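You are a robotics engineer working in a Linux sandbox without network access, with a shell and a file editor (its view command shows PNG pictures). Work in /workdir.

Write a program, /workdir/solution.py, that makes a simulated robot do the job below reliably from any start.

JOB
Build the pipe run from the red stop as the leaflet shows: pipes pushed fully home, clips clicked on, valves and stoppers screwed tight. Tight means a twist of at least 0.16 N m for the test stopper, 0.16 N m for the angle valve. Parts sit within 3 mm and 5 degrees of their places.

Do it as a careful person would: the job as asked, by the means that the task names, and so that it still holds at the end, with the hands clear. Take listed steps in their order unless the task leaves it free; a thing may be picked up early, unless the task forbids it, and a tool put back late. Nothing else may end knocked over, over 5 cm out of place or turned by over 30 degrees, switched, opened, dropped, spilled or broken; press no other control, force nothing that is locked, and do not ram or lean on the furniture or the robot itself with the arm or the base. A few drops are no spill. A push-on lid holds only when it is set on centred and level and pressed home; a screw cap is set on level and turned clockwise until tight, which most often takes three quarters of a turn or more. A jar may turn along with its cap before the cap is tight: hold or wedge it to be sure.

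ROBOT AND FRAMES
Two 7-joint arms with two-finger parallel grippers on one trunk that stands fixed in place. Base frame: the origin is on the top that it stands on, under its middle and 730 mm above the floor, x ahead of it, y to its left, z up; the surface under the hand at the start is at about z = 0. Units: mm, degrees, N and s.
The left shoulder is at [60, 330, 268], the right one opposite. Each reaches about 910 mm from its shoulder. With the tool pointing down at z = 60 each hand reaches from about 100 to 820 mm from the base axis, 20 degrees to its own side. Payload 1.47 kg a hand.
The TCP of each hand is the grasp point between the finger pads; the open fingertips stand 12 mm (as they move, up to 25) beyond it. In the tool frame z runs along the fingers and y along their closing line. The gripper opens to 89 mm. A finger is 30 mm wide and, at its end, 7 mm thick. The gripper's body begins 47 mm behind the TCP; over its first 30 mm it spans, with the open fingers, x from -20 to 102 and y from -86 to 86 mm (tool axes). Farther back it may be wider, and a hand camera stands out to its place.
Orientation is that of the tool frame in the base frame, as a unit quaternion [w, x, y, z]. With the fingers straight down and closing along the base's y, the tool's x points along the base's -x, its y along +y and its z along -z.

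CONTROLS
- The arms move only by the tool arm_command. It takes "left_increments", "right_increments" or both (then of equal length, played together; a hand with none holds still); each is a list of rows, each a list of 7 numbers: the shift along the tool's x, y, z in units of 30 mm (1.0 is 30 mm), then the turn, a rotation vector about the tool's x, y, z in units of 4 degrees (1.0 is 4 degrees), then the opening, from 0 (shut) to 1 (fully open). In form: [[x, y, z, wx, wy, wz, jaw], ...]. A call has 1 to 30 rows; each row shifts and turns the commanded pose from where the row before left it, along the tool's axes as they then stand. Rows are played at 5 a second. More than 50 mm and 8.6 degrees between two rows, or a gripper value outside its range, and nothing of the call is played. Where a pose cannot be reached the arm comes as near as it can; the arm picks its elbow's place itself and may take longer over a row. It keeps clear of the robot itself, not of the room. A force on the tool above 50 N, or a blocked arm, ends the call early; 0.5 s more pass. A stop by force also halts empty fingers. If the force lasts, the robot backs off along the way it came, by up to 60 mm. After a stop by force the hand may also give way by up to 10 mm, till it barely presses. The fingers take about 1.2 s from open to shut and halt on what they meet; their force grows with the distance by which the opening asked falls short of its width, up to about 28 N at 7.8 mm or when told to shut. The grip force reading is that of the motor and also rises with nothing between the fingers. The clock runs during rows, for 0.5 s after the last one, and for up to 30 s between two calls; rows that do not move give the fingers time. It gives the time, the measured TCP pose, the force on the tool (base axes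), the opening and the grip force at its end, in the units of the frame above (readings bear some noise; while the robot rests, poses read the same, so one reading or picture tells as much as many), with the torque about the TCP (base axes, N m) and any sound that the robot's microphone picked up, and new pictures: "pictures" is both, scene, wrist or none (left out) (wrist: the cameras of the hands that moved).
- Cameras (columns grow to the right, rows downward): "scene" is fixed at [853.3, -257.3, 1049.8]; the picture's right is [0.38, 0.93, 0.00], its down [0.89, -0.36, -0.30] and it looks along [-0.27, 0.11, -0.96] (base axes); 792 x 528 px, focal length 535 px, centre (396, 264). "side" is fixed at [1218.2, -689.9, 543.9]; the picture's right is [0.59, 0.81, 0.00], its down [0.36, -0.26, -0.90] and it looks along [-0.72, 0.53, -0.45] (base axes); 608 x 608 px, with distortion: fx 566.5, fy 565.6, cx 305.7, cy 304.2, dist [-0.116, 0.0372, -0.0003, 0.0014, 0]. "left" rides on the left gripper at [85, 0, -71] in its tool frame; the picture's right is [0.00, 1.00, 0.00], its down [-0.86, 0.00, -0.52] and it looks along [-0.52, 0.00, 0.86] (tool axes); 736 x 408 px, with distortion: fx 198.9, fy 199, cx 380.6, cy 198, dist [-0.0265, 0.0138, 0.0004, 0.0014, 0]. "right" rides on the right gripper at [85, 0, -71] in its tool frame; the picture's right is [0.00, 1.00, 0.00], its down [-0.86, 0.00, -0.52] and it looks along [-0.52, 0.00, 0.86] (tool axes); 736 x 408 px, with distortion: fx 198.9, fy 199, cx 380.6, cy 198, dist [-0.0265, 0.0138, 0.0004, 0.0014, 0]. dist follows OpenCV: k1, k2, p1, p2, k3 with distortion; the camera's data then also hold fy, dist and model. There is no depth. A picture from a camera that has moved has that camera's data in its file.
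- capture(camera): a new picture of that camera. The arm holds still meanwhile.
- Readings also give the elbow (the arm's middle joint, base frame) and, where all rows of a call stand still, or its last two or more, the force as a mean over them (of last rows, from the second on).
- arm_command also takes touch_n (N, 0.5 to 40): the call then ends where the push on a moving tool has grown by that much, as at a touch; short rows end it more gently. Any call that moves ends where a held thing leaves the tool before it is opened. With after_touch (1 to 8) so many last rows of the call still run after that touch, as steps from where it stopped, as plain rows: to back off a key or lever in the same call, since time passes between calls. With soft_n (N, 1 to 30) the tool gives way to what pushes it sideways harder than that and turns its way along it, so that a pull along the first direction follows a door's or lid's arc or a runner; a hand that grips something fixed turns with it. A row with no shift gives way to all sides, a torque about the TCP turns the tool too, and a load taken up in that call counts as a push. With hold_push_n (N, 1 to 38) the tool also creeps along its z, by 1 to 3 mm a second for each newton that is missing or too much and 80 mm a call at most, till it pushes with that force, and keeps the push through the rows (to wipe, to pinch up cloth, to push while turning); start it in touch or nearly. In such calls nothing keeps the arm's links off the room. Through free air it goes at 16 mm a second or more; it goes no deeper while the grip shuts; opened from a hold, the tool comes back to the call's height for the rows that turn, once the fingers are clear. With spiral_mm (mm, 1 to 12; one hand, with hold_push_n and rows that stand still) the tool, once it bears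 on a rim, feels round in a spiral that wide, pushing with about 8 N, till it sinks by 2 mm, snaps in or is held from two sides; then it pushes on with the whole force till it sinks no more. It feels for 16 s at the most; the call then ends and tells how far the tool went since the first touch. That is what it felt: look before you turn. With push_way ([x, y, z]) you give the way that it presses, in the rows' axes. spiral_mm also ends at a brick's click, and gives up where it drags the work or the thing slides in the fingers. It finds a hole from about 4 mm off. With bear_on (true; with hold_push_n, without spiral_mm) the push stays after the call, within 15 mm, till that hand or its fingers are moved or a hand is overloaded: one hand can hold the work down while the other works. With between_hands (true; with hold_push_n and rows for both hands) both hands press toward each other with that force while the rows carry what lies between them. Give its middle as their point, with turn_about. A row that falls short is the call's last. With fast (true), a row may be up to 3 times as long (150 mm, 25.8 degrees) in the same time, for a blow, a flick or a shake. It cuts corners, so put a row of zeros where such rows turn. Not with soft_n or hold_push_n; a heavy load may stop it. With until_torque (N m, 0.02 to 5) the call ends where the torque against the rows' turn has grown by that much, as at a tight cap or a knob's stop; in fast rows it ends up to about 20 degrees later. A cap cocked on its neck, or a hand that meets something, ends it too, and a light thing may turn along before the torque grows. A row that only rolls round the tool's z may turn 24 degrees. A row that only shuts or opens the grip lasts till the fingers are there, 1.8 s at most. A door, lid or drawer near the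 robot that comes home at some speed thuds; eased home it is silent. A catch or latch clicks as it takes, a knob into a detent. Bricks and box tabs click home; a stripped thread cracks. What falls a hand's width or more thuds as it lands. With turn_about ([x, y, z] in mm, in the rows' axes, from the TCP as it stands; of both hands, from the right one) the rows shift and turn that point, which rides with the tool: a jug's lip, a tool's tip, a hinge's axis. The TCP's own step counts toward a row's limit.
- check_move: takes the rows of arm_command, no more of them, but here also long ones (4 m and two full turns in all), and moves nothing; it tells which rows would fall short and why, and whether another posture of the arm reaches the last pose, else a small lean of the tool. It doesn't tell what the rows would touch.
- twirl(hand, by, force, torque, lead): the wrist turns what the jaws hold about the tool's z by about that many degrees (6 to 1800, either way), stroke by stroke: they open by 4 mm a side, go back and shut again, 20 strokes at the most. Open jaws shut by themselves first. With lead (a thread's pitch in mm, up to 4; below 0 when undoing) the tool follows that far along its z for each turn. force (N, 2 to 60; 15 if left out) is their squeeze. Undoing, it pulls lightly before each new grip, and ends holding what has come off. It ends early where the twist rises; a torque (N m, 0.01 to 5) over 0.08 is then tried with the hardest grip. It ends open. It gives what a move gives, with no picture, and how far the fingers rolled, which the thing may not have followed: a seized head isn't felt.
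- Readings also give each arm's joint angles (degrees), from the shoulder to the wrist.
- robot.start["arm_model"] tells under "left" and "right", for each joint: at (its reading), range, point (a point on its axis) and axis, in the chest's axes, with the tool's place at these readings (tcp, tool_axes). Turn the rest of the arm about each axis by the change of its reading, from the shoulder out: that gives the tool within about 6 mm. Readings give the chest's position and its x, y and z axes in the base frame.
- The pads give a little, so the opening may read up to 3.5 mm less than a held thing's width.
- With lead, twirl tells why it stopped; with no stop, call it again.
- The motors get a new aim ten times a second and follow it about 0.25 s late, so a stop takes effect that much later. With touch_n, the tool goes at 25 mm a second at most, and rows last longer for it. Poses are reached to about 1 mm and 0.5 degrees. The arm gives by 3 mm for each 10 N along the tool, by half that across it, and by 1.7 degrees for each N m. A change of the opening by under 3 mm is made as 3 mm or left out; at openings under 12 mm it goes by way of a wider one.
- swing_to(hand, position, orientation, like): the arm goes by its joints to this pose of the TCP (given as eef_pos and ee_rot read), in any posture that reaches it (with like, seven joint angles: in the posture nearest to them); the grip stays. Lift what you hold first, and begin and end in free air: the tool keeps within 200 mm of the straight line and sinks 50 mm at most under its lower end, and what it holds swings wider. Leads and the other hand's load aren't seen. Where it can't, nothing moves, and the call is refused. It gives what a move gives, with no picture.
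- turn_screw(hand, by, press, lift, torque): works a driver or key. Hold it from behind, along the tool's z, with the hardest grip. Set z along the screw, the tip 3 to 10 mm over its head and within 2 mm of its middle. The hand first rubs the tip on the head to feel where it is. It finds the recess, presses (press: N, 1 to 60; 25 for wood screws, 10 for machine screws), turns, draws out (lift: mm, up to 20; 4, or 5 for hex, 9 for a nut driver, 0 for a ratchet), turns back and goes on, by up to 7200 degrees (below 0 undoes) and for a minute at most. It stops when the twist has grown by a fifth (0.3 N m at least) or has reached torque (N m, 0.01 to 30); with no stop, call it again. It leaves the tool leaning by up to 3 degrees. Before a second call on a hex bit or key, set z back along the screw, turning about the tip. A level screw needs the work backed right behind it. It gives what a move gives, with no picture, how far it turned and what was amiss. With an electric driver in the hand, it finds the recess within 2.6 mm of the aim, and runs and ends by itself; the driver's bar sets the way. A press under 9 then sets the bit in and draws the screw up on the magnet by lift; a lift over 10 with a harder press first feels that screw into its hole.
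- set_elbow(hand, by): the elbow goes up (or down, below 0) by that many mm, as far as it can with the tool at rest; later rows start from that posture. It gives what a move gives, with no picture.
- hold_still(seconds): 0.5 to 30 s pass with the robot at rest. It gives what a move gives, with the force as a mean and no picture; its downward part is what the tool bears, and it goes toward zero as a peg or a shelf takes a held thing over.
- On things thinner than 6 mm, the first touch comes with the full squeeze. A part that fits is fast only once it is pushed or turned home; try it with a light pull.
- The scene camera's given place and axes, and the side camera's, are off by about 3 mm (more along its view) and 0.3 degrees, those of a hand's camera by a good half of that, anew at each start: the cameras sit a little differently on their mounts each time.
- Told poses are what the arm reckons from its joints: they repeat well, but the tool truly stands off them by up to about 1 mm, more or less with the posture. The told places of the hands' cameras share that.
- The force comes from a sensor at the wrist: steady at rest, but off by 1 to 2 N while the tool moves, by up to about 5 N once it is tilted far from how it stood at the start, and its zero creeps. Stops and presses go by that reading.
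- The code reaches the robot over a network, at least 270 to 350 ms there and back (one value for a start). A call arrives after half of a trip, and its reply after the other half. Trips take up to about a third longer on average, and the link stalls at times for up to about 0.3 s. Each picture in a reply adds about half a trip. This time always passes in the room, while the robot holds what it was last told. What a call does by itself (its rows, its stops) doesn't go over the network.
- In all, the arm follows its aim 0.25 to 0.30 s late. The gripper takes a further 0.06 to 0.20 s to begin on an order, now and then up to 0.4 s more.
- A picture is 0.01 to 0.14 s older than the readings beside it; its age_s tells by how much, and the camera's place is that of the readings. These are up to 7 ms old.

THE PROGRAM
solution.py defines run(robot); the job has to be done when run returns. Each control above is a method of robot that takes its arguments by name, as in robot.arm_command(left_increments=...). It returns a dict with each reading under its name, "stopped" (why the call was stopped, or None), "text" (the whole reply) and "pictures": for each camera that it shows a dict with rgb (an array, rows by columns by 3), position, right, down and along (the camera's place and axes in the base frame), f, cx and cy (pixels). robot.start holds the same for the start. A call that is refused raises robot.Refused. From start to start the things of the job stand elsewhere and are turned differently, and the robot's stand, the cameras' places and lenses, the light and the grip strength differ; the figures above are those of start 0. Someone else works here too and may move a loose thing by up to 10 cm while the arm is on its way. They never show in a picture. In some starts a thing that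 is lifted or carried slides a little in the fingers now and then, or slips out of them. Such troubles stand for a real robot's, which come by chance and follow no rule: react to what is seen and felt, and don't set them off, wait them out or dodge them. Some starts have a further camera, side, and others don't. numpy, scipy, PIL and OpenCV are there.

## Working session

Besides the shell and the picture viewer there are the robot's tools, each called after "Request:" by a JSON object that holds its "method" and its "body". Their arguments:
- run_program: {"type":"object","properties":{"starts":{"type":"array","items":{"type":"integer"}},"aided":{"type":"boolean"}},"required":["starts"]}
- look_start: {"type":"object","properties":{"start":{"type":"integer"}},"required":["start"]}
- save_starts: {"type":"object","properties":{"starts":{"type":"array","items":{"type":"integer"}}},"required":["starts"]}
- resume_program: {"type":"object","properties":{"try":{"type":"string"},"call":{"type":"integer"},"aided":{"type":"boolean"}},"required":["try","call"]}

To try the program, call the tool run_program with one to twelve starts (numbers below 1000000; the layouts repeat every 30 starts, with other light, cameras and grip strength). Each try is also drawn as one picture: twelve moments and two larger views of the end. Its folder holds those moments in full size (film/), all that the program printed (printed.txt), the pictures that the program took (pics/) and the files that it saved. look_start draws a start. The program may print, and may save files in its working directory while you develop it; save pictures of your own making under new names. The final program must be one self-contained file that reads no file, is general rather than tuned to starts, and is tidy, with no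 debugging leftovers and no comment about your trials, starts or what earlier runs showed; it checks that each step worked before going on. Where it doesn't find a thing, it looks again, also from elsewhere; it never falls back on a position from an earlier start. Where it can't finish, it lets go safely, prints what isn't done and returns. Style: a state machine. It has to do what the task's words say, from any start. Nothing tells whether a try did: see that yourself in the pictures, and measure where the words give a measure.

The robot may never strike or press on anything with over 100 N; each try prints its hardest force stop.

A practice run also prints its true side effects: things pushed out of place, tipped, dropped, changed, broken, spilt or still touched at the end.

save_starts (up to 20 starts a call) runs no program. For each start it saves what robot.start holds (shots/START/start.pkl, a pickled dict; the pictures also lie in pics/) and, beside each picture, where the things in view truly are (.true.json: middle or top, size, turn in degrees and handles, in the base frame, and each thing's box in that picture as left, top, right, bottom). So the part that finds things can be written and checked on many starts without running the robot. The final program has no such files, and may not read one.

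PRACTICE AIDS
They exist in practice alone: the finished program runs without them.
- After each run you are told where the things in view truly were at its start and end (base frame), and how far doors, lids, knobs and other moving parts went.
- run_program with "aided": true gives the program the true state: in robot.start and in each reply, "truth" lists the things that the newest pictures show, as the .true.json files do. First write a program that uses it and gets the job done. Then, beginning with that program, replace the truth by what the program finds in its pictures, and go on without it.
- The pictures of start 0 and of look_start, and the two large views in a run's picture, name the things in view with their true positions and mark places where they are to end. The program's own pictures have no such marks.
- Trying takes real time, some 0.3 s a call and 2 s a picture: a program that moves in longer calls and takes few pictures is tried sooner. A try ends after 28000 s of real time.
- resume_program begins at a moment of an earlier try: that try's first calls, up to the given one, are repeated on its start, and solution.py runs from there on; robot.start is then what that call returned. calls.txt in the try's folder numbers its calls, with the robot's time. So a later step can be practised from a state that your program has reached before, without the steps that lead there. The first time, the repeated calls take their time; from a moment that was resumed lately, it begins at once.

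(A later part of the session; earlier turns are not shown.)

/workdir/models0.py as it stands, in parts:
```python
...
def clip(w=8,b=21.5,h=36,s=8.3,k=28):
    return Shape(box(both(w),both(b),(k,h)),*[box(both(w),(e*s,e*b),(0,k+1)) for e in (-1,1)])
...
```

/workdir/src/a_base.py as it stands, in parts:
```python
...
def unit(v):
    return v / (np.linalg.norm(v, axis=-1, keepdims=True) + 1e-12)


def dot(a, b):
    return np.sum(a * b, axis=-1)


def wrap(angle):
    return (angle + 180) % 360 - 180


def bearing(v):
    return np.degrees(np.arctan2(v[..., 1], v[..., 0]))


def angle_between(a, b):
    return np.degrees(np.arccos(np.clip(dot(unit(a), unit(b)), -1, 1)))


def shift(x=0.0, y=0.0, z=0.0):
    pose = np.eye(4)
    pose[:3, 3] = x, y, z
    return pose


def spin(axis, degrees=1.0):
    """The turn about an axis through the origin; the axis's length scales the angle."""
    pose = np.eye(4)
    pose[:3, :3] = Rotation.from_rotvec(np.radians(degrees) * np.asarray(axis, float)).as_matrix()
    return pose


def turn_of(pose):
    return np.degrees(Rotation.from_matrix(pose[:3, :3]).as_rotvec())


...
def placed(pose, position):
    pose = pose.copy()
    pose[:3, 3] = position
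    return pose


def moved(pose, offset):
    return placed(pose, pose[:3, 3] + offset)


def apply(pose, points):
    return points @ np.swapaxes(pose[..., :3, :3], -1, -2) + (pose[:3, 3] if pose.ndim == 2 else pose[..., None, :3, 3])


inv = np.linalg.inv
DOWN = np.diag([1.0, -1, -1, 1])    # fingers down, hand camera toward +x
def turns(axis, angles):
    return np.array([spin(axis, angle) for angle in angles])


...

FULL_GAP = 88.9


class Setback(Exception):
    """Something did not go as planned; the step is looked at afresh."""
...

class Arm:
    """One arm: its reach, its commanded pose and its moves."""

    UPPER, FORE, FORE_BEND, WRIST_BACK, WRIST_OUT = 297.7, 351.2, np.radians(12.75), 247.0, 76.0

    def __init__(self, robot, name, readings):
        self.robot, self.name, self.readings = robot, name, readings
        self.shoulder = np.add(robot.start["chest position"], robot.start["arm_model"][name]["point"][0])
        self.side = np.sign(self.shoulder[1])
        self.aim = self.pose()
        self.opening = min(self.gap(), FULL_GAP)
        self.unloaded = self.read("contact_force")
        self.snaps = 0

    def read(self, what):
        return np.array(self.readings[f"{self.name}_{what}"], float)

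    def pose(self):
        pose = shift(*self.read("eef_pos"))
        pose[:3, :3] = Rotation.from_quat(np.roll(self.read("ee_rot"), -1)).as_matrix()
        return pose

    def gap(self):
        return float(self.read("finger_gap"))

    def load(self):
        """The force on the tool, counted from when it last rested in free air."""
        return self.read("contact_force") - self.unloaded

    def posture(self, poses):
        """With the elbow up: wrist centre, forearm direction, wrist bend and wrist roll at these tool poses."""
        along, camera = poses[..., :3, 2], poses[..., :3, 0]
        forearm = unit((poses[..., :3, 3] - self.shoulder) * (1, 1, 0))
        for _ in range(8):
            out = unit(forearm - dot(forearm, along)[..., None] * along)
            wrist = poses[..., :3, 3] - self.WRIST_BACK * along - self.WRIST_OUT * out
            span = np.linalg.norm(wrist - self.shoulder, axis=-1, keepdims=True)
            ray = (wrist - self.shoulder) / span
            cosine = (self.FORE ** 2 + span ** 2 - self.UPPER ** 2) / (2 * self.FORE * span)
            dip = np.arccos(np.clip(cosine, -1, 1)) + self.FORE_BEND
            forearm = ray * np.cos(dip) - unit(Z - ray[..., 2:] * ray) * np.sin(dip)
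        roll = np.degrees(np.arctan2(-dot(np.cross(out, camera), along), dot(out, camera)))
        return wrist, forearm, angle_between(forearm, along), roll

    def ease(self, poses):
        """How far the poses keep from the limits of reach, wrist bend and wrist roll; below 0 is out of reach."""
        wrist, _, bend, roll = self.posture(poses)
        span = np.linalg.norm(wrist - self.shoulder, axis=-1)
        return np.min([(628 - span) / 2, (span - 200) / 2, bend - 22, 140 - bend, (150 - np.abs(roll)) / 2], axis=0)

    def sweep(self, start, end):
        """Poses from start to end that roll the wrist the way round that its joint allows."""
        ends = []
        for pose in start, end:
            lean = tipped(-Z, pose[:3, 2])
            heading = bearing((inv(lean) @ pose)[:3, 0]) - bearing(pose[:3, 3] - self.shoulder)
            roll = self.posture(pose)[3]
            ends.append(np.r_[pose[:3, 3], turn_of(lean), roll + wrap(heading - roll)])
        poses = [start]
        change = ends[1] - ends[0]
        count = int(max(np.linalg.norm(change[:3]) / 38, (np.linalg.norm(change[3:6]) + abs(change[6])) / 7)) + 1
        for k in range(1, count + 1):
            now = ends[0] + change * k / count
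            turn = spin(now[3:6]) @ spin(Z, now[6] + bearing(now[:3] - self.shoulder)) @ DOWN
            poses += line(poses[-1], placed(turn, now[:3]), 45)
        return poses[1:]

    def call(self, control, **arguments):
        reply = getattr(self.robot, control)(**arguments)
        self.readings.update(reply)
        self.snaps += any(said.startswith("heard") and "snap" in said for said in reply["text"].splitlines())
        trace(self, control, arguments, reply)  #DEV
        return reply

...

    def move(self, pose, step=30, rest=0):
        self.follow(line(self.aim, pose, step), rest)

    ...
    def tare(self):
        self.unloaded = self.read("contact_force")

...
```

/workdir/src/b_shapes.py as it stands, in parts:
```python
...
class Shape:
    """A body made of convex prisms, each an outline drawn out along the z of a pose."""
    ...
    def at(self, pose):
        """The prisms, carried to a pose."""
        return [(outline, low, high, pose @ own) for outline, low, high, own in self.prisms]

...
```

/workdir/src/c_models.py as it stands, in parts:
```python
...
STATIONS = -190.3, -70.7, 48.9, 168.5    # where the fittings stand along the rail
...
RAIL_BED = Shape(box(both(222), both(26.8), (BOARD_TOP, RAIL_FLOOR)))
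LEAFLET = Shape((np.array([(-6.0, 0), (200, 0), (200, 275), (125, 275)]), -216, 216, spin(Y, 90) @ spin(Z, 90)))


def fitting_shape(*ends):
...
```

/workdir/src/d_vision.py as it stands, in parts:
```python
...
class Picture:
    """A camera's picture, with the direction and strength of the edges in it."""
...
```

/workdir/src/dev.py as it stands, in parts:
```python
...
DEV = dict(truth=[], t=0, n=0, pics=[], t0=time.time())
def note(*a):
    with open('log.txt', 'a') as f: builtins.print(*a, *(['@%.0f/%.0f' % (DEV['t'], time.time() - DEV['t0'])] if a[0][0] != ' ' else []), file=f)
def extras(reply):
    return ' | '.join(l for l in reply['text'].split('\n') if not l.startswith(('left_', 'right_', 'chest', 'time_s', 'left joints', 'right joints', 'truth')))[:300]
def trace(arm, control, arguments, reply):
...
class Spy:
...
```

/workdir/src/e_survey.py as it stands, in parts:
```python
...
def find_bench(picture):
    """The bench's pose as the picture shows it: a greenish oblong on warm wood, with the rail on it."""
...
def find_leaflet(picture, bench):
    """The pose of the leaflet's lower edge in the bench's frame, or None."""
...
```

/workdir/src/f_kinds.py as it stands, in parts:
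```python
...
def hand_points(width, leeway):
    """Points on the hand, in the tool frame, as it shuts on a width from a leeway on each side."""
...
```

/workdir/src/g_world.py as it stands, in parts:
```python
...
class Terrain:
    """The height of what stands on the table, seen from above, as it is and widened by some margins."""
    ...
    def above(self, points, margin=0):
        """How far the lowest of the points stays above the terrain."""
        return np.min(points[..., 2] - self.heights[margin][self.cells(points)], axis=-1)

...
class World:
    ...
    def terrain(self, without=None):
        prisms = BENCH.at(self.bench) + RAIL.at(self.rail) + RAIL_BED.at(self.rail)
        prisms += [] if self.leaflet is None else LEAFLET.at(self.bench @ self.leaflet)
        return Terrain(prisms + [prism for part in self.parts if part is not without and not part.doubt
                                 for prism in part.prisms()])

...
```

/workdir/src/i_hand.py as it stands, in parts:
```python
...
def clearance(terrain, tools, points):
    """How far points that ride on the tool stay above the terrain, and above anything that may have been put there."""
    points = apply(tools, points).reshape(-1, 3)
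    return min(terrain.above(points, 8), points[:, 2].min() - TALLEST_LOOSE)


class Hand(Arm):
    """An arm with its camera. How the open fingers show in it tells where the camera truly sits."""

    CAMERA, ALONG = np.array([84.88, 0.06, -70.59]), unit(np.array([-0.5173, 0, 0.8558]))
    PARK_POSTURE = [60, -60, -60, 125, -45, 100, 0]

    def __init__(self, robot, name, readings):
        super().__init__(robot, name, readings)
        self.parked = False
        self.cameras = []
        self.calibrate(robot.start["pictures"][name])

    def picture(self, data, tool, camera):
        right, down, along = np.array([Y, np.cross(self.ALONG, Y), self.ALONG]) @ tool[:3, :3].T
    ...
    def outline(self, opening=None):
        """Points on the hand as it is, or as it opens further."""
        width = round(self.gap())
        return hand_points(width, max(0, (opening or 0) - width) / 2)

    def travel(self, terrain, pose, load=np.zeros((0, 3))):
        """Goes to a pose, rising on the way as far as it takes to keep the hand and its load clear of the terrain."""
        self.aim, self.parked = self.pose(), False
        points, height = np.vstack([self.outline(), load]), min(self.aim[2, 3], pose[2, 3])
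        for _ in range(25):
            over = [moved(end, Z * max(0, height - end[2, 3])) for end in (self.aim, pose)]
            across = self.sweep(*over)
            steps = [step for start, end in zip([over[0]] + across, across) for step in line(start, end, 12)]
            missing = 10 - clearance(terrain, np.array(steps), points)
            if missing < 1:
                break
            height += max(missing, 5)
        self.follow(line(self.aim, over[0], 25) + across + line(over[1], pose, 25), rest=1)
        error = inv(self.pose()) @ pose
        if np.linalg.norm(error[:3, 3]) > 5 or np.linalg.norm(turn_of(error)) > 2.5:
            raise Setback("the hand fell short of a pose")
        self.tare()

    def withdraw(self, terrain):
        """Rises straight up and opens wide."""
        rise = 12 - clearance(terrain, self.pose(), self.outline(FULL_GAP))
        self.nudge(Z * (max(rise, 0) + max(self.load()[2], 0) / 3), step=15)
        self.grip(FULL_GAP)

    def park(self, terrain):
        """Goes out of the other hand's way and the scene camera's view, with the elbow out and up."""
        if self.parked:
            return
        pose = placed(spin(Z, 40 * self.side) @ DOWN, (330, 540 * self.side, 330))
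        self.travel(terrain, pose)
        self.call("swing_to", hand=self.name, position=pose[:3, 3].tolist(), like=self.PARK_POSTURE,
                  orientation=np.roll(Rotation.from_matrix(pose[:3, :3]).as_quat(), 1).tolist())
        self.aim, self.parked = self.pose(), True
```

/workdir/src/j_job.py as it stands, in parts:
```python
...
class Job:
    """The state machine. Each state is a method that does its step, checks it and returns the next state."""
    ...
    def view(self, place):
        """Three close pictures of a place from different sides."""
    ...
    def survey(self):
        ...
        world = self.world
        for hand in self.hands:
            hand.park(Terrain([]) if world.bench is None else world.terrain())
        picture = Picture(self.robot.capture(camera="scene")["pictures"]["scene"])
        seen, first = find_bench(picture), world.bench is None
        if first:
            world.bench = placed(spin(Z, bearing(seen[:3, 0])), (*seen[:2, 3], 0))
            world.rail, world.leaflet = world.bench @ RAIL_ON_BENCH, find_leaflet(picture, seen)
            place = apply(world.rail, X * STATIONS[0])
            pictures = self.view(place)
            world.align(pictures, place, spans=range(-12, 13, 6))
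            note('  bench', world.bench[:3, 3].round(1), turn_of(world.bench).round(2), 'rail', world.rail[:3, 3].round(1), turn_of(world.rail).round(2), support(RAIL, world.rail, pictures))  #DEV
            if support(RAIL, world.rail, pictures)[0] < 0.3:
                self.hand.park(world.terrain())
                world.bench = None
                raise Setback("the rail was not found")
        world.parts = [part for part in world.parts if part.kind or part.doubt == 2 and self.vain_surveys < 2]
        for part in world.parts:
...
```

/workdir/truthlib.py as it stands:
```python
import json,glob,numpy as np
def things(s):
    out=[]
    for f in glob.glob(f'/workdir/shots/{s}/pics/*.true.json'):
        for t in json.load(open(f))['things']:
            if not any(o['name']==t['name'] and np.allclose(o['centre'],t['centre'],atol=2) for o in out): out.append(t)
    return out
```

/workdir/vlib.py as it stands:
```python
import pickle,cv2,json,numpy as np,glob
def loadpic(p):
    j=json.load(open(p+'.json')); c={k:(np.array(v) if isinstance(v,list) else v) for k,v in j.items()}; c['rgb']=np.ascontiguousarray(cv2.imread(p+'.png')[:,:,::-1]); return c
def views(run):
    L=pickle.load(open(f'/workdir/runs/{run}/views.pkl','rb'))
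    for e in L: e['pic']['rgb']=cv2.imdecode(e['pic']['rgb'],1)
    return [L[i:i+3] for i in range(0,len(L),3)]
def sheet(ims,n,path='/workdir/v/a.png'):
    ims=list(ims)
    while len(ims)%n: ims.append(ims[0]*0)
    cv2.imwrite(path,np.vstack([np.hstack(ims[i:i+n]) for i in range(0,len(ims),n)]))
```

```bash
cd /workdir; cp -r src src_030; python - <<'E'
import re
s=open('src/a_base.py').read()
a=s.index('class Arm:'); b=s.index('    def read(self, what):')
s=s[:a]+'''class Arm:
    """One arm: its reach, its commanded pose and its moves. The left arm is the right one's mirror image."""

    TO_ELBOW, TO_WRIST, TO_TOOL = np.array([(52.5, 0, 293), (-77.5, 0, 342.5), (-76, 0, 247)])
    # Balls (x, y, z, radius) that hold the shoulder's housing and the upper arm, and the elbow and the forearm.
    UPPER_BALLS = np.array([(0, 75, 0, 64), (0, 72, 40, 64), (0, 68, 75, 64), (0, 62, 110, 64), (0, 30, 160, 58), (0, 0, 220, 58)])
    FORE_BALLS = np.array([(0, 15, 0, 70), (-40, 10, 70, 58), (-77, 0, 140, 55), (-77, 0, 210, 55), (-77, 0, 280, 60)])

    def __init__(self, robot, name, readings):
        self.robot, self.name, self.readings = robot, name, readings
        self.shoulder = np.add(robot.start["chest position"], robot.start["arm_model"][name]["point"][0])
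        self.side = np.sign(self.shoulder[1])
        self.mirror = np.diag([1, -self.side, 1, 1])
        self.hurdle = None      # the pose of a level edge that the arm has to reach over, x along it
        self.aim = self.pose()
        self.opening = min(self.gap(), FULL_GAP)
        self.unloaded = self.read("contact_force")
        self.snaps = 0

'''+s[b:]
a=s.index('    def posture(self, poses):'); b=s.index('    def call(self, control')
s=s[:a]+'''    def posture(self, poses):
        """The joint angles for these tool poses, with the elbow up and the shoulder's housing turned back."""
        camera, _, along, place = np.moveaxis((self.mirror @ shift(*-self.shoulder) @ poses)[..., :3, :], -1, 0)
        upper, fore = np.linalg.norm([self.TO_ELBOW, self.TO_WRIST], axis=1)
        forearm = unit(place * (1, 1, 0))
        for _ in range(8):
            out = unit(forearm - dot(forearm, along)[..., None] * along)
            wrist = place - self.TO_TOOL[2] * along + self.TO_TOOL[0] * out
            span, heading = np.linalg.norm(wrist, axis=-1), np.radians(bearing(wrist))
            lift = np.arccos(np.clip((upper ** 2 + span ** 2 - fore ** 2) / (2 * upper * span), -1, 1)) + slope(self.TO_ELBOW)
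            first = heading + np.clip(-heading, 0.3 * lift, 0.6 * lift)
            ahead = between(X, Y, first)
            forward, up = dot(wrist, ahead), wrist[..., 2]
            second = np.arctan2(forward, up) - np.arccos(np.clip(span * np.cos(lift) / np.hypot(forward, up), -1, 1))
            arm = between(Z, ahead, second)
            bent = unit(wrist - dot(wrist, arm)[..., None] * arm)
            fourth = np.arctan2(dot(wrist, bent) - self.TO_ELBOW[0], dot(wrist, arm) - self.TO_ELBOW[2]) - slope(self.TO_WRIST)
            forearm = between(arm, bent, fourth)
        return np.stack([np.degrees(first), np.degrees(second), angle_about(arm, np.cross(Z, ahead), np.cross(arm, bent)),
                         np.degrees(fourth), angle_about(forearm, np.cross(arm, bent), np.cross(forearm, along)),
                         angle_between(forearm, along), angle_about(along, out, camera)], axis=-1)

    def reach(self, postures):
        """The tool's poses at these joint angles, and how far the arm then stays from the hurdle."""
        frame, frames = np.eye(4), []
        offsets = 0 * X, 0 * X, 0 * X, self.TO_ELBOW, self.TO_WRIST, 0 * X, self.TO_TOOL
        for angles, axis, offset in zip(np.moveaxis(postures, -1, 0), (Z, Y, Z, Y, Z, Y, Z), offsets):
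            frame = frame @ shift(*offset) @ turns(axis, angles)
            frames.append(shift(*self.shoulder) @ self.mirror @ frame)
        tools, room = frames[6] @ spin(Z, 180) @ self.mirror, np.full(len(postures), np.inf)
        for frame, balls in ((frames[1], self.UPPER_BALLS), (frames[3], self.FORE_BALLS)) * (self.hurdle is not None):
            x, y, z = np.moveaxis(apply(inv(self.hurdle) @ frame, balls[:, :3]), -1, 0)
            distances = np.linalg.norm([np.maximum(np.abs(x) - LEAFLET_HALF, 0), y, np.maximum(z, 0)], axis=0)
            room = np.minimum(room, (distances - balls[:, 3]).min(1))
        return tools, room

    def ease(self, poses):
        """How far the poses keep from the limits of the joints and from the hurdle; below 0 is out of reach."""
        postures = self.posture(poses)
        _, _, _, elbow, twist, bend, roll = postures.T
        return np.min([(elbow - 52) * 1.3, 165 - elbow, (155 - np.abs(twist)) / 2, bend - 22, 140 - bend,
                       (150 - np.abs(roll)) / 2, self.reach(postures)[1]], axis=0)

'''+s[b:]
s=s.replace('''def shift(x=0.0''','''def angle_about(axis, a, b):
    """The turn about an axis that takes direction a to direction b, both square to it."""
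    return np.degrees(np.arctan2(dot(np.cross(a, b), axis), dot(a, b)))


def between(a, b, radians):
    """Direction a, turned toward direction b, which is square to it."""
    return np.cos(radians)[..., None] * a + np.sin(radians)[..., None] * b


def slope(v):
    return np.arctan2(v[0], v[2])


def shift(x=0.0''')
s=s.replace('''    return np.array([spin(axis, angle) for angle in angles])
''','''    poses = np.tile(np.eye(4), (len(angles), 1, 1))
    poses[:, :3, :3] = Rotation.from_rotvec(np.outer(np.radians(angles), axis)).as_matrix()
    return poses
''')
s=s.replace('''def wrap(angle):
    return (angle + 180) % 360 - 180


''','')
s=s.replace('''FULL_GAP = 88.9
''','''FULL_GAP = 88.9
LEAFLET_HALF = 212
''')
s=s.replace('''    def move(self, pose, step=30, rest=0):''','''    def swing(self, pose):
        """Goes to a pose by the joints, in legs, so that the elbow keeps its place."""
        start, end = self.read("joint angles"), self.posture(pose)
        postures = np.linspace(start, end, int(np.abs(end - start)[:6].max() / 40) + 2)[1:]
        for posture, tool in zip(postures, [*self.reach(postures)[0][:-1], pose]):
            reply = self.call("swing_to", hand=self.name, position=tool[:3, 3].tolist(), like=posture.tolist(),
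                              orientation=np.roll(Rotation.from_matrix(tool[:3, :3]).as_quat(), 1).tolist())
            note('  like', posture.round(), (self.read('joint angles') - posture).round(1), (self.pose() - tool)[:3, 3].round(1), DEV['t'])  #DEV
            self.aim = self.pose() if reply["stopped"] else tool
            if reply["stopped"]:
                raise Setback(reply["stopped"])

    def move(self, pose, step=30, rest=0):''')
open('src/a_base.py','w').write(s)
E
grep -n "wrap(\|posture(\|\.ease(\|slope\b\|between(" src/[b-j]*.py | grep -v angle_between | cut -c1-200
export OMP_NUM_THREADS=1 OPENBLAS_NUM_THREADS=1; cat > /tmp/t1.py <<'E'
import sys,time; sys.path.insert(0,'/workdir')
from dv import *
class R: start=pickle.load(open('/workdir/shots/0/start.pkl','rb'))
for n in ('left','right'):
    a=Arm(R,n,dict(R.start)); j=a.read('joint angles')
    print(a.reach(j[None])[0][0].round(3)-a.pose().round(3)); print(j,a.posture(a.pose()).round())
    rg=np.random.default_rng(0)
    P=np.array([placed(spin(Z,rg.uniform(-180,180))@spin(Y,rg.uniform(0,70))@spin(Z,rg.uniform(-180,180))@DOWN,(rg.uniform(360,720),a.side*rg.uniform(-100,550),rg.uniform(30,150))) for _ in range(4000)])
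    a.hurdle=shift(160,0,265)@spin(Z,90)
    t=time.time(); e=a.ease(P); print(time.time()-t,(e>0).mean())
    J=a.posture(P[e>0]); T=a.reach(J)[0]; d=np.abs(T-P[e>0])[:,:3,3].max(1); print(np.percentile(d,(50,90,99,100)),J.min(0).round(),J.max(0).round())
    for j4 in (45,52,60,160,165): print(j4,np.linalg.norm(a.TO_ELBOW+apply(spin(Y,j4),a.TO_WRIST)))
E
python /tmp/t1.py
```

```text
src/b_shapes.py:48:        slope = (ways @ self.normals.T).astype(np.float32) + np.float32(1e-7)
src/b_shapes.py:49:        reach = (self.offsets - 0.1 - points @ self.normals.T).astype(np.float32) / slope
src/b_shapes.py:50:        enters = np.maximum.reduceat(np.where(slope < 0, reach, -np.inf), self.first, axis=1)
src/b_shapes.py:51:        leaves = np.minimum.reduceat(np.where(slope > 0, reach, np.inf), self.first, axis=1)
src/e_survey.py:72:    slope = np.dstack(np.gradient(blur(light, 0.6)))
src/e_survey.py:73:    slope = unit(slope) * (np.clip(np.linalg.norm(slope, axis=2) / 0.04 - 1, 0, 1) * free)[..., None]
src/e_survey.py:74:    a, b = np.moveaxis(slope, 2, 0)
src/h_planner.py:10:    ease[upright] = arm.ease(tools[upright])
src/j_job.py:111:            cost = rise / 10 + abs(turn) / 50 + 30 * np.exp(-hand.ease(views).min() / 6) - place[1] * hand.side / 100
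src/j_job.py:137:        costs += np.abs(hand.posture(tools)[3]) / 100
[[ 0.     0.    -0.    -0.153]
 [ 0.     0.    -0.001  0.148]
 [ 0.    -0.001  0.    -0.05 ]
 [ 0.     0.     0.     0.   ]]
[  15.5   10.6   21.2   85.6   -3.8   84.5 -143.4] [  48.   10.  -16.   86.    3.   84. -148.]
0.021226882934570312 0.615
[0.00020266 0.01217098 0.3222562  1.48882771] [ -19.  -32.  -48.   52. -154.   22. -150.] [ 89.  71. -18. 165. 155. 131. 150.]
45 636.8878371991011
52 628.1723380183219
60 615.3669493046146
160 242.4793505853523
165 216.7345733585444
[[ 0.    -0.002  0.001  0.249]
 [-0.002  0.    -0.001  0.333]
 [-0.001 -0.001  0.     0.081]
 [ 0.     0.     0.     0.   ]]
[  82.1  -45.6  -47.8  116.3  -32.3   96.9 -139.9] [  24.  -24.  -13.  119.   -6.   85. -167.]
0.022412538528442383 0.605
[0.00020333 0.01125778 0.3255966  1.18885131] [ -21.  -26.  -55.   52. -154.   22. -150.] [ 90.  70. -18. 165. 154. 131. 150.]
45 636.8878371991011
52 628.1723380183219
60 615.3669493046146
160 242.4793505853523
165 216.7345733585444
```

```bash
cd /workdir; python - <<'E'
s=open('src/i_hand.py').read()
a=s.index('    def travel(self'); b=s.index('    def withdraw(self')
s=s[:a]+'''    def travel(self, terrain, pose, load=np.zeros((0, 3))):
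        """Goes to a pose, rising on the way as far as it takes to keep the hand and its load clear of the terrain."""
        self.aim, self.parked = self.pose(), False
        points, height = np.vstack([self.outline(), load]), min(self.aim[2, 3], pose[2, 3])
        for _ in range(25):
            over = np.array([moved(end, Z * max(0, height - end[2, 3])) for end in (self.aim, pose)])
            tools, room = self.reach(np.linspace(*self.posture(over), 60))
            missing = max(10 - clearance(terrain, tools, points), min(0, *room[[0, -1]]) - room.min())
            if missing < 1:
                break
            height += max(missing, 5)
        if height > self.aim[2, 3] + 1:
            self.move(over[0], 25)
        self.swing(over[1])
        self.move(pose, 25, rest=1)
        error = inv(self.pose()) @ pose
        if np.linalg.norm(error[:3, 3]) > 5 or np.linalg.norm(turn_of(error)) > 2.5:
            raise Setback("the hand fell short of a pose")
        self.tare()

'''+s[b:]
a=s.index('    def park(self')
s=s[:a]+'''    def park(self, terrain):
        """Goes out of the other hand's way and the scene camera's view."""
        if not self.parked:
            self.travel(terrain, placed(spin(Z, 40 * self.side) @ DOWN, (330, 540 * self.side, 330)))
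            self.parked = True
'''
s=s.replace('''    PARK_POSTURE = [60, -60, -60, 125, -45, 100, 0]
''','')
open('src/i_hand.py','w').write(s)
s=open('src/j_job.py').read()
s=s.replace("np.abs(hand.posture(tools)[3]) / 100","np.abs(hand.posture(tools)[:, 6]) / 100")
open('src/j_job.py','w').write(s)
E
export OMP_NUM_THREADS=1 OPENBLAS_NUM_THREADS=1; cat > /tmp/t2.py <<'E'
import sys,time; sys.path.insert(0,'/workdir')
from dv import *
from truthlib import things
LF=pickle.load(open('/tmp/lf.pkl','rb'))
Ls={s:shift(*t['centre'][:2])@spin(Z,t['yaw'])@shift(0,-91.5) for s in range(30) for t in things(s) if 'leaflet' in t['name']}
Ls.update({s:LF['028_start%d'%s] for s in (24,26,29,5)})
LE=Shape((np.array([(-6.0, 0), (150, 0), (150, 268), (132, 268)]), -212, 212, spin(Y, 90) @ spin(Z, 90)))
for s in range(30):
    class R: start=pickle.load(open(f'/workdir/shots/{s}/start.pkl','rb'))
    tag=''
    if s not in Ls:
        p=Picture(R.start['pictures']['scene']); b=find_bench(p); l=find_leaflet(p,b); tag='est'
        if l is None: print(s,'none'); continue
        Ls[s]=placed(spin(Z,bearing(b[:3,0])),(*b[:2,3],0))@l; tag+=str(apply(Ls[s],91.5*Y)[:2].round())+str(bearing(Ls[s][:3,0]).round())
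    T=Terrain(LE.at(Ls[s])); row=''
    for n in ('left','right'):
        a=Arm(R,n,dict(R.start)); a.hurdle=Ls[s]@shift(0,140,265); j=a.read('joint angles')
        park=placed(spin(Z,40*a.side)@DOWN,(330,540*a.side,330))
        tools,room=a.reach(np.linspace(j,a.posture(park),60))
        row+=' %s %s room %3d %3d %3d hand %3d minz %d|'%(a.pose()[:3,3].round(),j[:3].round(),room[0],room.min(),room[-1],T.above(apply(tools,hand_points(88,0)).reshape(-1,3),8),tools[:,2,3].min())
    print(s,row,tag)
print(a.posture(park)); pickle.dump(Ls,open('/workdir/leaflets.pkl','wb'))
E
python /tmp/t2.py
```

```text
0  [496.  34. 344.] [16. 11. 21.] room 117 104 104 hand 317 minz 329| [ 412. -288.  358.] [ 82. -46. -48.] room 137  53  53 hand 317 minz 329| est[ 210. -101.]97.0
1  [452. 281. 310.] [ 70. -29. -50.] room 144  57  57 hand 296 minz 309| [ 372. -123.  350.] [ 60. -22. -21.] room 134  60  60 hand 269 minz 329| 
2  [432. 165. 286.] [ 40. -14. -14.] room 212 170 170 hand 272 minz 285| [ 399. -235.  285.] [ 76. -40. -46.] room 132  56  56 hand 252 minz 285| 
3  [348. 180. 338.] [ 53. -32. -19.] room  78  10  10 hand 271 minz 329| [ 365. -145.  309.] [ 57. -26. -21.] room 162  88  88 hand 185 minz 308| 
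4  [360. 154. 322.] [ 62. -29. -24.] room 180 104 104 hand 231 minz 322| [ 440. -145.  283.] [ 83. -18. -51.] room 133  54  54 hand 269 minz 282| 
5  [465. 246. 311.] [ 71. -21. -50.] room 145  58  58 hand 298 minz 311| [ 446. -124.  277.] [ 42.  -8. -13.] room  62   7   7 hand 264 minz 277| 
6  [366. 140. 350.] [ 61. -25. -23.] room 114  37  37 hand 302 minz 329| [ 399. -234.  325.] [ 76. -38. -44.] room 136  42  42 hand 311 minz 324| 
7  [456. 381. 310.] [-59. -23.  43.] room  18  18  74 hand 297 minz 310| [461. -42. 256.] [27.  4.  9.] room 119  91  91 hand 243 minz 256| est[227.  76.]82.0
8  [430. 171. 272.] [ 39. -15. -14.] room 141  95  95 hand 258 minz 271| [ 434. -161.  274.] [ 83. -22. -51.] room 114  35  35 hand 260 minz 273| 
9  [401. 232. 309.] [ 36. -26. -17.] room 114  68  68 hand 295 minz 308| [ 434. -161.  263.] [ 83. -21. -52.] room 110  21  21 hand 250 minz 262| 
10  [412. 212. 270.] [ 83. -37. -51.] room 207 108 108 hand 257 minz 270| [382. -86. 324.] [ 46. -15.  -7.] room 109  53  53 hand 273 minz 323| 
11  [401. 232. 325.] [ 83. -42. -47.] room 139  42  42 hand 312 minz 325| [381. -90. 300.] [ 49. -15. -11.] room 129  67  67 hand 255 minz 299| 
12  [328. 214. 356.] [ 53. -39. -19.] room  94  33  33 hand 222 minz 329| [ 465. -164.  258.] [ 99. -23. -68.] room 222 107 107 hand 244 minz 257| est[217.  84.]93.0
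13  [403. 228. 301.] [ 82. -41. -48.] room 138  61  61 hand 263 minz 300| [ 446. -124.  250.] [ 41.  -7. -12.] room 168 118 118 hand 236 minz 249| 
14  [420. 194. 264.] [ 38. -18. -16.] room  64  13  13 hand 251 minz 264| [ 359. -157.  321.] [ 61. -29. -24.] room 149  72  72 hand 204 minz 320| 
15  [369. 131. 323.] [ 61. -24. -23.] room 117  40  40 hand 257 minz 323| [ 358. -157.  348.] [ 58. -28. -21.] room 153  79  79 hand 212 minz 329| 
16  [426. 180. 278.] [ 39. -16. -15.] room  80  28  28 hand 263 minz 276| [ 446. -123.  286.] [ 42.  -8. -13.] room 110  54  54 hand 272 minz 285| est[206.  18.]92.0
17  [430. 171. 282.] [ 39. -15. -14.] room 113  62  62 hand 268 minz 281| [ 418. -199.  282.] [ 80. -31. -49.] room 145  55  55 hand 268 minz 281| 
18  [374. 273. 332.] [ 33. -33. -17.] room 100  55  55 hand 317 minz 329| [ 372. -122.  343.] [ 61. -22. -22.] room 112  35  35 hand 317 minz 329| 
19  [456. 466. 299.] [-42. -13.  20.] room  39  39  73 hand 285 minz 298| [537. -26. 257.] [ 8. 20. 30.] room  78  73  73 hand 243 minz 256| est[241.   0.]90.0
20  [359. 157. 320.] [ 62. -29. -24.] room  93  16  16 hand 275 minz 320| [ 431. -168.  270.] [ 83. -24. -51.] room 165  65  65 hand 256 minz 269| 
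21  [469. 443. 259.] [-24. -10.   8.] room  50  50  74 hand 246 minz 259| [566. -28. 251.] [ 4. 27. 35.] room  90  90  96 hand 237 minz 250| est[254.   6.]93.0
22  [470. 329. 271.] [-61. -23.  53.] room  14  14  66 hand 257 minz 270| [384. -74. 354.] [ 41. -12.  -2.] room 105  56  56 hand 317 minz 329| 
23  [267. 286. 278.] [ 51. -63. -24.] room  77  12  12 hand 122 minz 277| [462. -32. 331.] [24.  4. 13.] room 102  70  70 hand 317 minz 329| 
24  [468. 437. 312.] [-24. -11.   8.] room   7   7  30 hand 299 minz 312| [463.  -8. 250.] [26.  8. 14.] room  67  34  34 hand 236 minz 249| 
25  [422. 189. 299.] [ 39. -18. -15.] room  90  38  38 hand 286 minz 299| [ 440. -142.  290.] [ 83. -17. -50.] room 118  19  19 hand 276 minz 289| est[193.  -9.]88.0
26  [426. 443. 334.] [ -9. -19.  -7.] room   3   3  11 hand 317 minz 329| [462.  -1. 255.] [27.  9. 14.] room  80  45  45 hand 242 minz 254| 
27  [376. 270. 323.] [ 80. -51. -44.] room  80  -5  -5 hand 310 minz 323| [ 451. -104.  272.] [30. -5. -0.] room 127  88  88 hand 258 minz 271| est[198.  57.]98.0
28  [344. 187. 345.] [ 62. -35. -25.] room 106  31  31 hand 317 minz 329| [ 436. -156.  247.] [ 83. -20. -53.] room 153  62  62 hand 234 minz 247| est[199. -25.]100.0
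29  [407. 220. 262.] [ 82. -38. -51.] room 141  41  41 hand 249 minz 262| [ 483. -121.  269.] [22. -1.  5.] room  61  31  31 hand 255 minz 267| 
[ -1.55715608 -30.97986812 -27.41163056 125.11926975 -13.80886135  83.1392901   16.15822168]
```

```bash
cd /workdir; python - <<'E'
s=open('src/a_base.py').read()
s=s.replace("np.clip(-heading, 0.3 * lift, 0.6 * lift)","np.clip(0.3 - heading, 0.3 * lift, 0.6 * lift ** 2)")
open('src/a_base.py','w').write(s)
s=open('src/j_job.py').read()
s=s.replace('''            place = apply(world.rail, X * STATIONS[0])
''','''            for hand in self.hands if world.leaflet is not None else ():
                hand.hurdle = world.bench @ world.leaflet @ LEAFLET_TOP
            place = apply(world.rail, X * STATIONS[0])
''')
open('src/j_job.py','w').write(s)
s=open('src/c_models.py').read()
s=s.replace('''LEAFLET = Shape((np.array([(-6.0, 0), (200, 0), (200, 275), (125, 275)]), -216, 216, spin(Y, 90) @ spin(Z, 90)))
''','''LEAFLET = Shape((np.array([(-6.0, 0), (200, 0), (200, 275), (125, 275)]), -216, 216, spin(Y, 90) @ spin(Z, 90)))
LEAFLET_TOP = shift(0, 140, 265)
''')
open('src/c_models.py','w').write(s)
s=open('src/dev.py').read()
s=s.replace("'right joints', 'truth'))","'right joints', 'truth', 'hardest press', 'stops so far'))")
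open('src/dev.py','w').write(s)
E
export OMP_NUM_THREADS=1 OPENBLAS_NUM_THREADS=1; python /tmp/t2.py | awk '{print $1, $0}' | grep -E "^(27|26|24|5|3|23|22|\[)" | cut -c1-200
cat > /tmp/short.py <<'E'

def run(robot):
    j = Job(Spy(robot)); j.todo = j.todo[:2]; j.run()
E
./mk /tmp/short.py
```

```text
3 3  [348. 180. 338.] [ 53. -32. -19.] room  78  18  18 hand 271 minz 329| [ 365. -145.  309.] [ 57. -26. -21.] room 162  95  95 hand 185 minz 308| 
5 5  [465. 246. 311.] [ 71. -21. -50.] room 145  65  65 hand 298 minz 311| [ 446. -124.  277.] [ 42.  -8. -13.] room  62  14  14 hand 264 minz 277| 
22 22  [470. 329. 271.] [-61. -23.  53.] room  14  14  74 hand 257 minz 270| [384. -74. 354.] [ 41. -12.  -2.] room 105  61  61 hand 317 minz 329| 
23 23  [267. 286. 278.] [ 51. -63. -24.] room  77  20  20 hand 122 minz 277| [462. -32. 331.] [24.  4. 13.] room 102  77  77 hand 317 minz 329| 
24 24  [468. 437. 312.] [-24. -11.   8.] room   7   7  38 hand 299 minz 312| [463.  -8. 250.] [26.  8. 14.] room  67  41  41 hand 236 minz 249| 
26 26  [426. 443. 334.] [ -9. -19.  -7.] room   3   3  18 hand 317 minz 329| [462.  -1. 255.] [27.  9. 14.] room  80  52  52 hand 242 minz 254| 
27 27  [376. 270. 323.] [ 80. -51. -44.] room  80   1   1 hand 310 minz 323| [ 451. -104.  272.] [30. -5. -0.] room 127  94  94 hand 258 minz 271| est[198.  57.]98.0
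[ [  4.43635123 -32.72025246 -31.51460616 124.93187859 -16.50426842  84.03319509  18.92982093]
```

Request:
{"method": "run_program", "body": {"starts": [22,26], "aided": true}}

```text
start 22: the program ran to its end; ended at 410 s after 232 calls; force stops 0; side effects: none; picture: runs/031_start22/film.png
truly, at the start (base frame, mm): brass elbow middle [398.0, -224.0, 35.0], turned -77.0 degrees; copper pipe middle [560.0, -105.0, 27.0], turned 90.0 degrees; brass tee middle [537.0, -356.0, 35.0], turned -70.0 degrees; copper pipe middle [560.0, 30.0, 27.0], turned 90.0 degrees; brass tee middle [409.0, 452.0, 29.0], turned 6.0 degrees; copper pipe middle [560.0, 165.0, 27.0], turned 90.0 degrees; brass elbow middle [481.0, 310.0, 35.0], turned -5.0 degrees; pipe clip middle [674.0, -43.0, 20.0], turned -178.0 degrees; pipe clip middle [624.0, -15.0, 20.0], turned 75.0 degrees; pipe clip middle [659.0, 183.0, 20.0], turned 7.0 degrees; test stopper middle [655.0, -144.0, 26.0], turned -125.0 degrees; angle valve middle [696.0, -321.0, 25.0], turned 91.0 degrees; angle valve middle [520.0, 437.0, 20.0], turned 135.0 degrees; test stopper middle [669.0, 390.0, 26.0], turned 15.0 degrees; leaflet middle [216.0, 39.0, 133.0], turned 83.0 degrees; mounting rail middle [465.0, 30.0, 23.0], turned 90.0 degrees
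truly, at the end (base frame, mm): brass elbow middle [465.0, -155.0, 39.0], turned 90.0 degrees; copper pipe middle [465.0, -101.0, 36.0], turned -89.0 degrees; brass tee middle [537.0, -356.0, 35.0], turned -70.0 degrees; copper pipe middle [561.0, 30.0, 26.0], turned 90.0 degrees; brass tee middle [409.0, 452.0, 29.0], turned 6.0 degrees; copper pipe middle [561.0, 165.0, 26.0], turned 90.0 degrees; brass elbow middle [481.0, 310.0, 35.0], turned -5.0 degrees; pipe clip middle [674.0, -43.0, 20.0], turned -177.0 degrees; pipe clip middle [625.0, -15.0, 20.0], turned 69.0 degrees; pipe clip middle [659.0, 183.0, 20.0], turned 4.0 degrees; test stopper middle [652.0, -142.0, 26.0], turned 153.0 degrees; angle valve middle [697.0, -321.0, 25.0], turned 91.0 degrees; angle valve middle [521.0, 437.0, 20.0], turned 135.0 degrees; test stopper middle [669.0, 393.0, 26.0], turned 96.0 degrees; kitchen scale tare button middle [255.0, 784.0, 49.0], slid to -0.0 (shut 0.0, open 2.0)
truly, parts that move: kitchen scale tare button slides from 0 (shut) to 2 (open) mm: -0 at the start, -0 to -0 on the way, -0 at the end
pipe 1: the fingertips did not land where they should
pipe 1: the fingertips did not land where they should
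The pipe run is built.

start 26: the program ran to its end; ended at 501 s after 280 calls; force stops 0; side effects: none; picture: runs/031_start26/film.png
truly, at the start (base frame, mm): brass elbow middle [382.0, -111.0, 35.0], turned -12.0 degrees; copper pipe middle [560.0, -55.0, 27.0], turned 90.0 degrees; brass tee middle [635.0, -14.0, 35.0], turned 70.0 degrees; copper pipe middle [560.0, 80.0, 27.0], turned 90.0 degrees; brass tee middle [552.0, 499.0, 30.0], turned 121.0 degrees; copper pipe middle [560.0, 215.0, 27.0], turned 90.0 degrees; brass elbow middle [369.0, 327.0, 35.0], turned -91.0 degrees; pipe clip middle [673.0, 185.0, 20.0], turned -132.0 degrees; pipe clip middle [691.0, 242.0, 20.0], turned -148.0 degrees; pipe clip middle [595.0, 98.0, 20.0], turned -174.0 degrees; test stopper middle [564.0, -298.0, 26.0], turned 127.0 degrees; angle valve middle [451.0, -306.0, 25.0], turned -173.0 degrees; angle valve middle [421.0, 488.0, 19.0], turned 146.0 degrees; test stopper middle [518.0, 397.0, 26.0], turned 46.0 degrees; mounting rail middle [465.0, 80.0, 23.0], turned 90.0 degrees; pipe run job board middle [535.0, 80.0, 14.0], turned 90.0 degrees
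truly, at the end (base frame, mm): brass elbow middle [467.0, -106.0, 41.0], turned 90.0 degrees; copper pipe middle [562.0, -55.0, 26.0], turned 90.0 degrees; brass tee middle [636.0, -14.0, 35.0], turned 70.0 degrees; copper pipe middle [466.0, -42.0, 35.0], turned -89.0 degrees; brass tee middle [552.0, 499.0, 30.0], turned 121.0 degrees; copper pipe middle [562.0, 215.0, 26.0], turned 90.0 degrees; brass elbow middle [369.0, 326.0, 35.0], turned -91.0 degrees; pipe clip middle [673.0, 185.0, 20.0], turned -130.0 degrees; pipe clip middle [692.0, 243.0, 20.0], turned -147.0 degrees; pipe clip middle [605.0, 152.0, 20.0], turned -177.0 degrees; test stopper middle [566.0, -298.0, 26.0], turned 127.0 degrees; angle valve middle [453.0, -306.0, 25.0], turned -172.0 degrees; angle valve middle [421.0, 488.0, 19.0], turned 147.0 degrees; test stopper middle [518.0, 396.0, 26.0], turned 46.0 degrees
truly, parts that move: kitchen scale tare button slides from 0 (shut) to 2 (open) mm: -0 at the start, -0 to -0 on the way, -0 at the end
pipe 1: the fingers met something on the way down
pipe 1: the pipe is not home
pipe 1: the pipe is not home
pipe 1: the pipe is not home
Not done: pipe 1
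```

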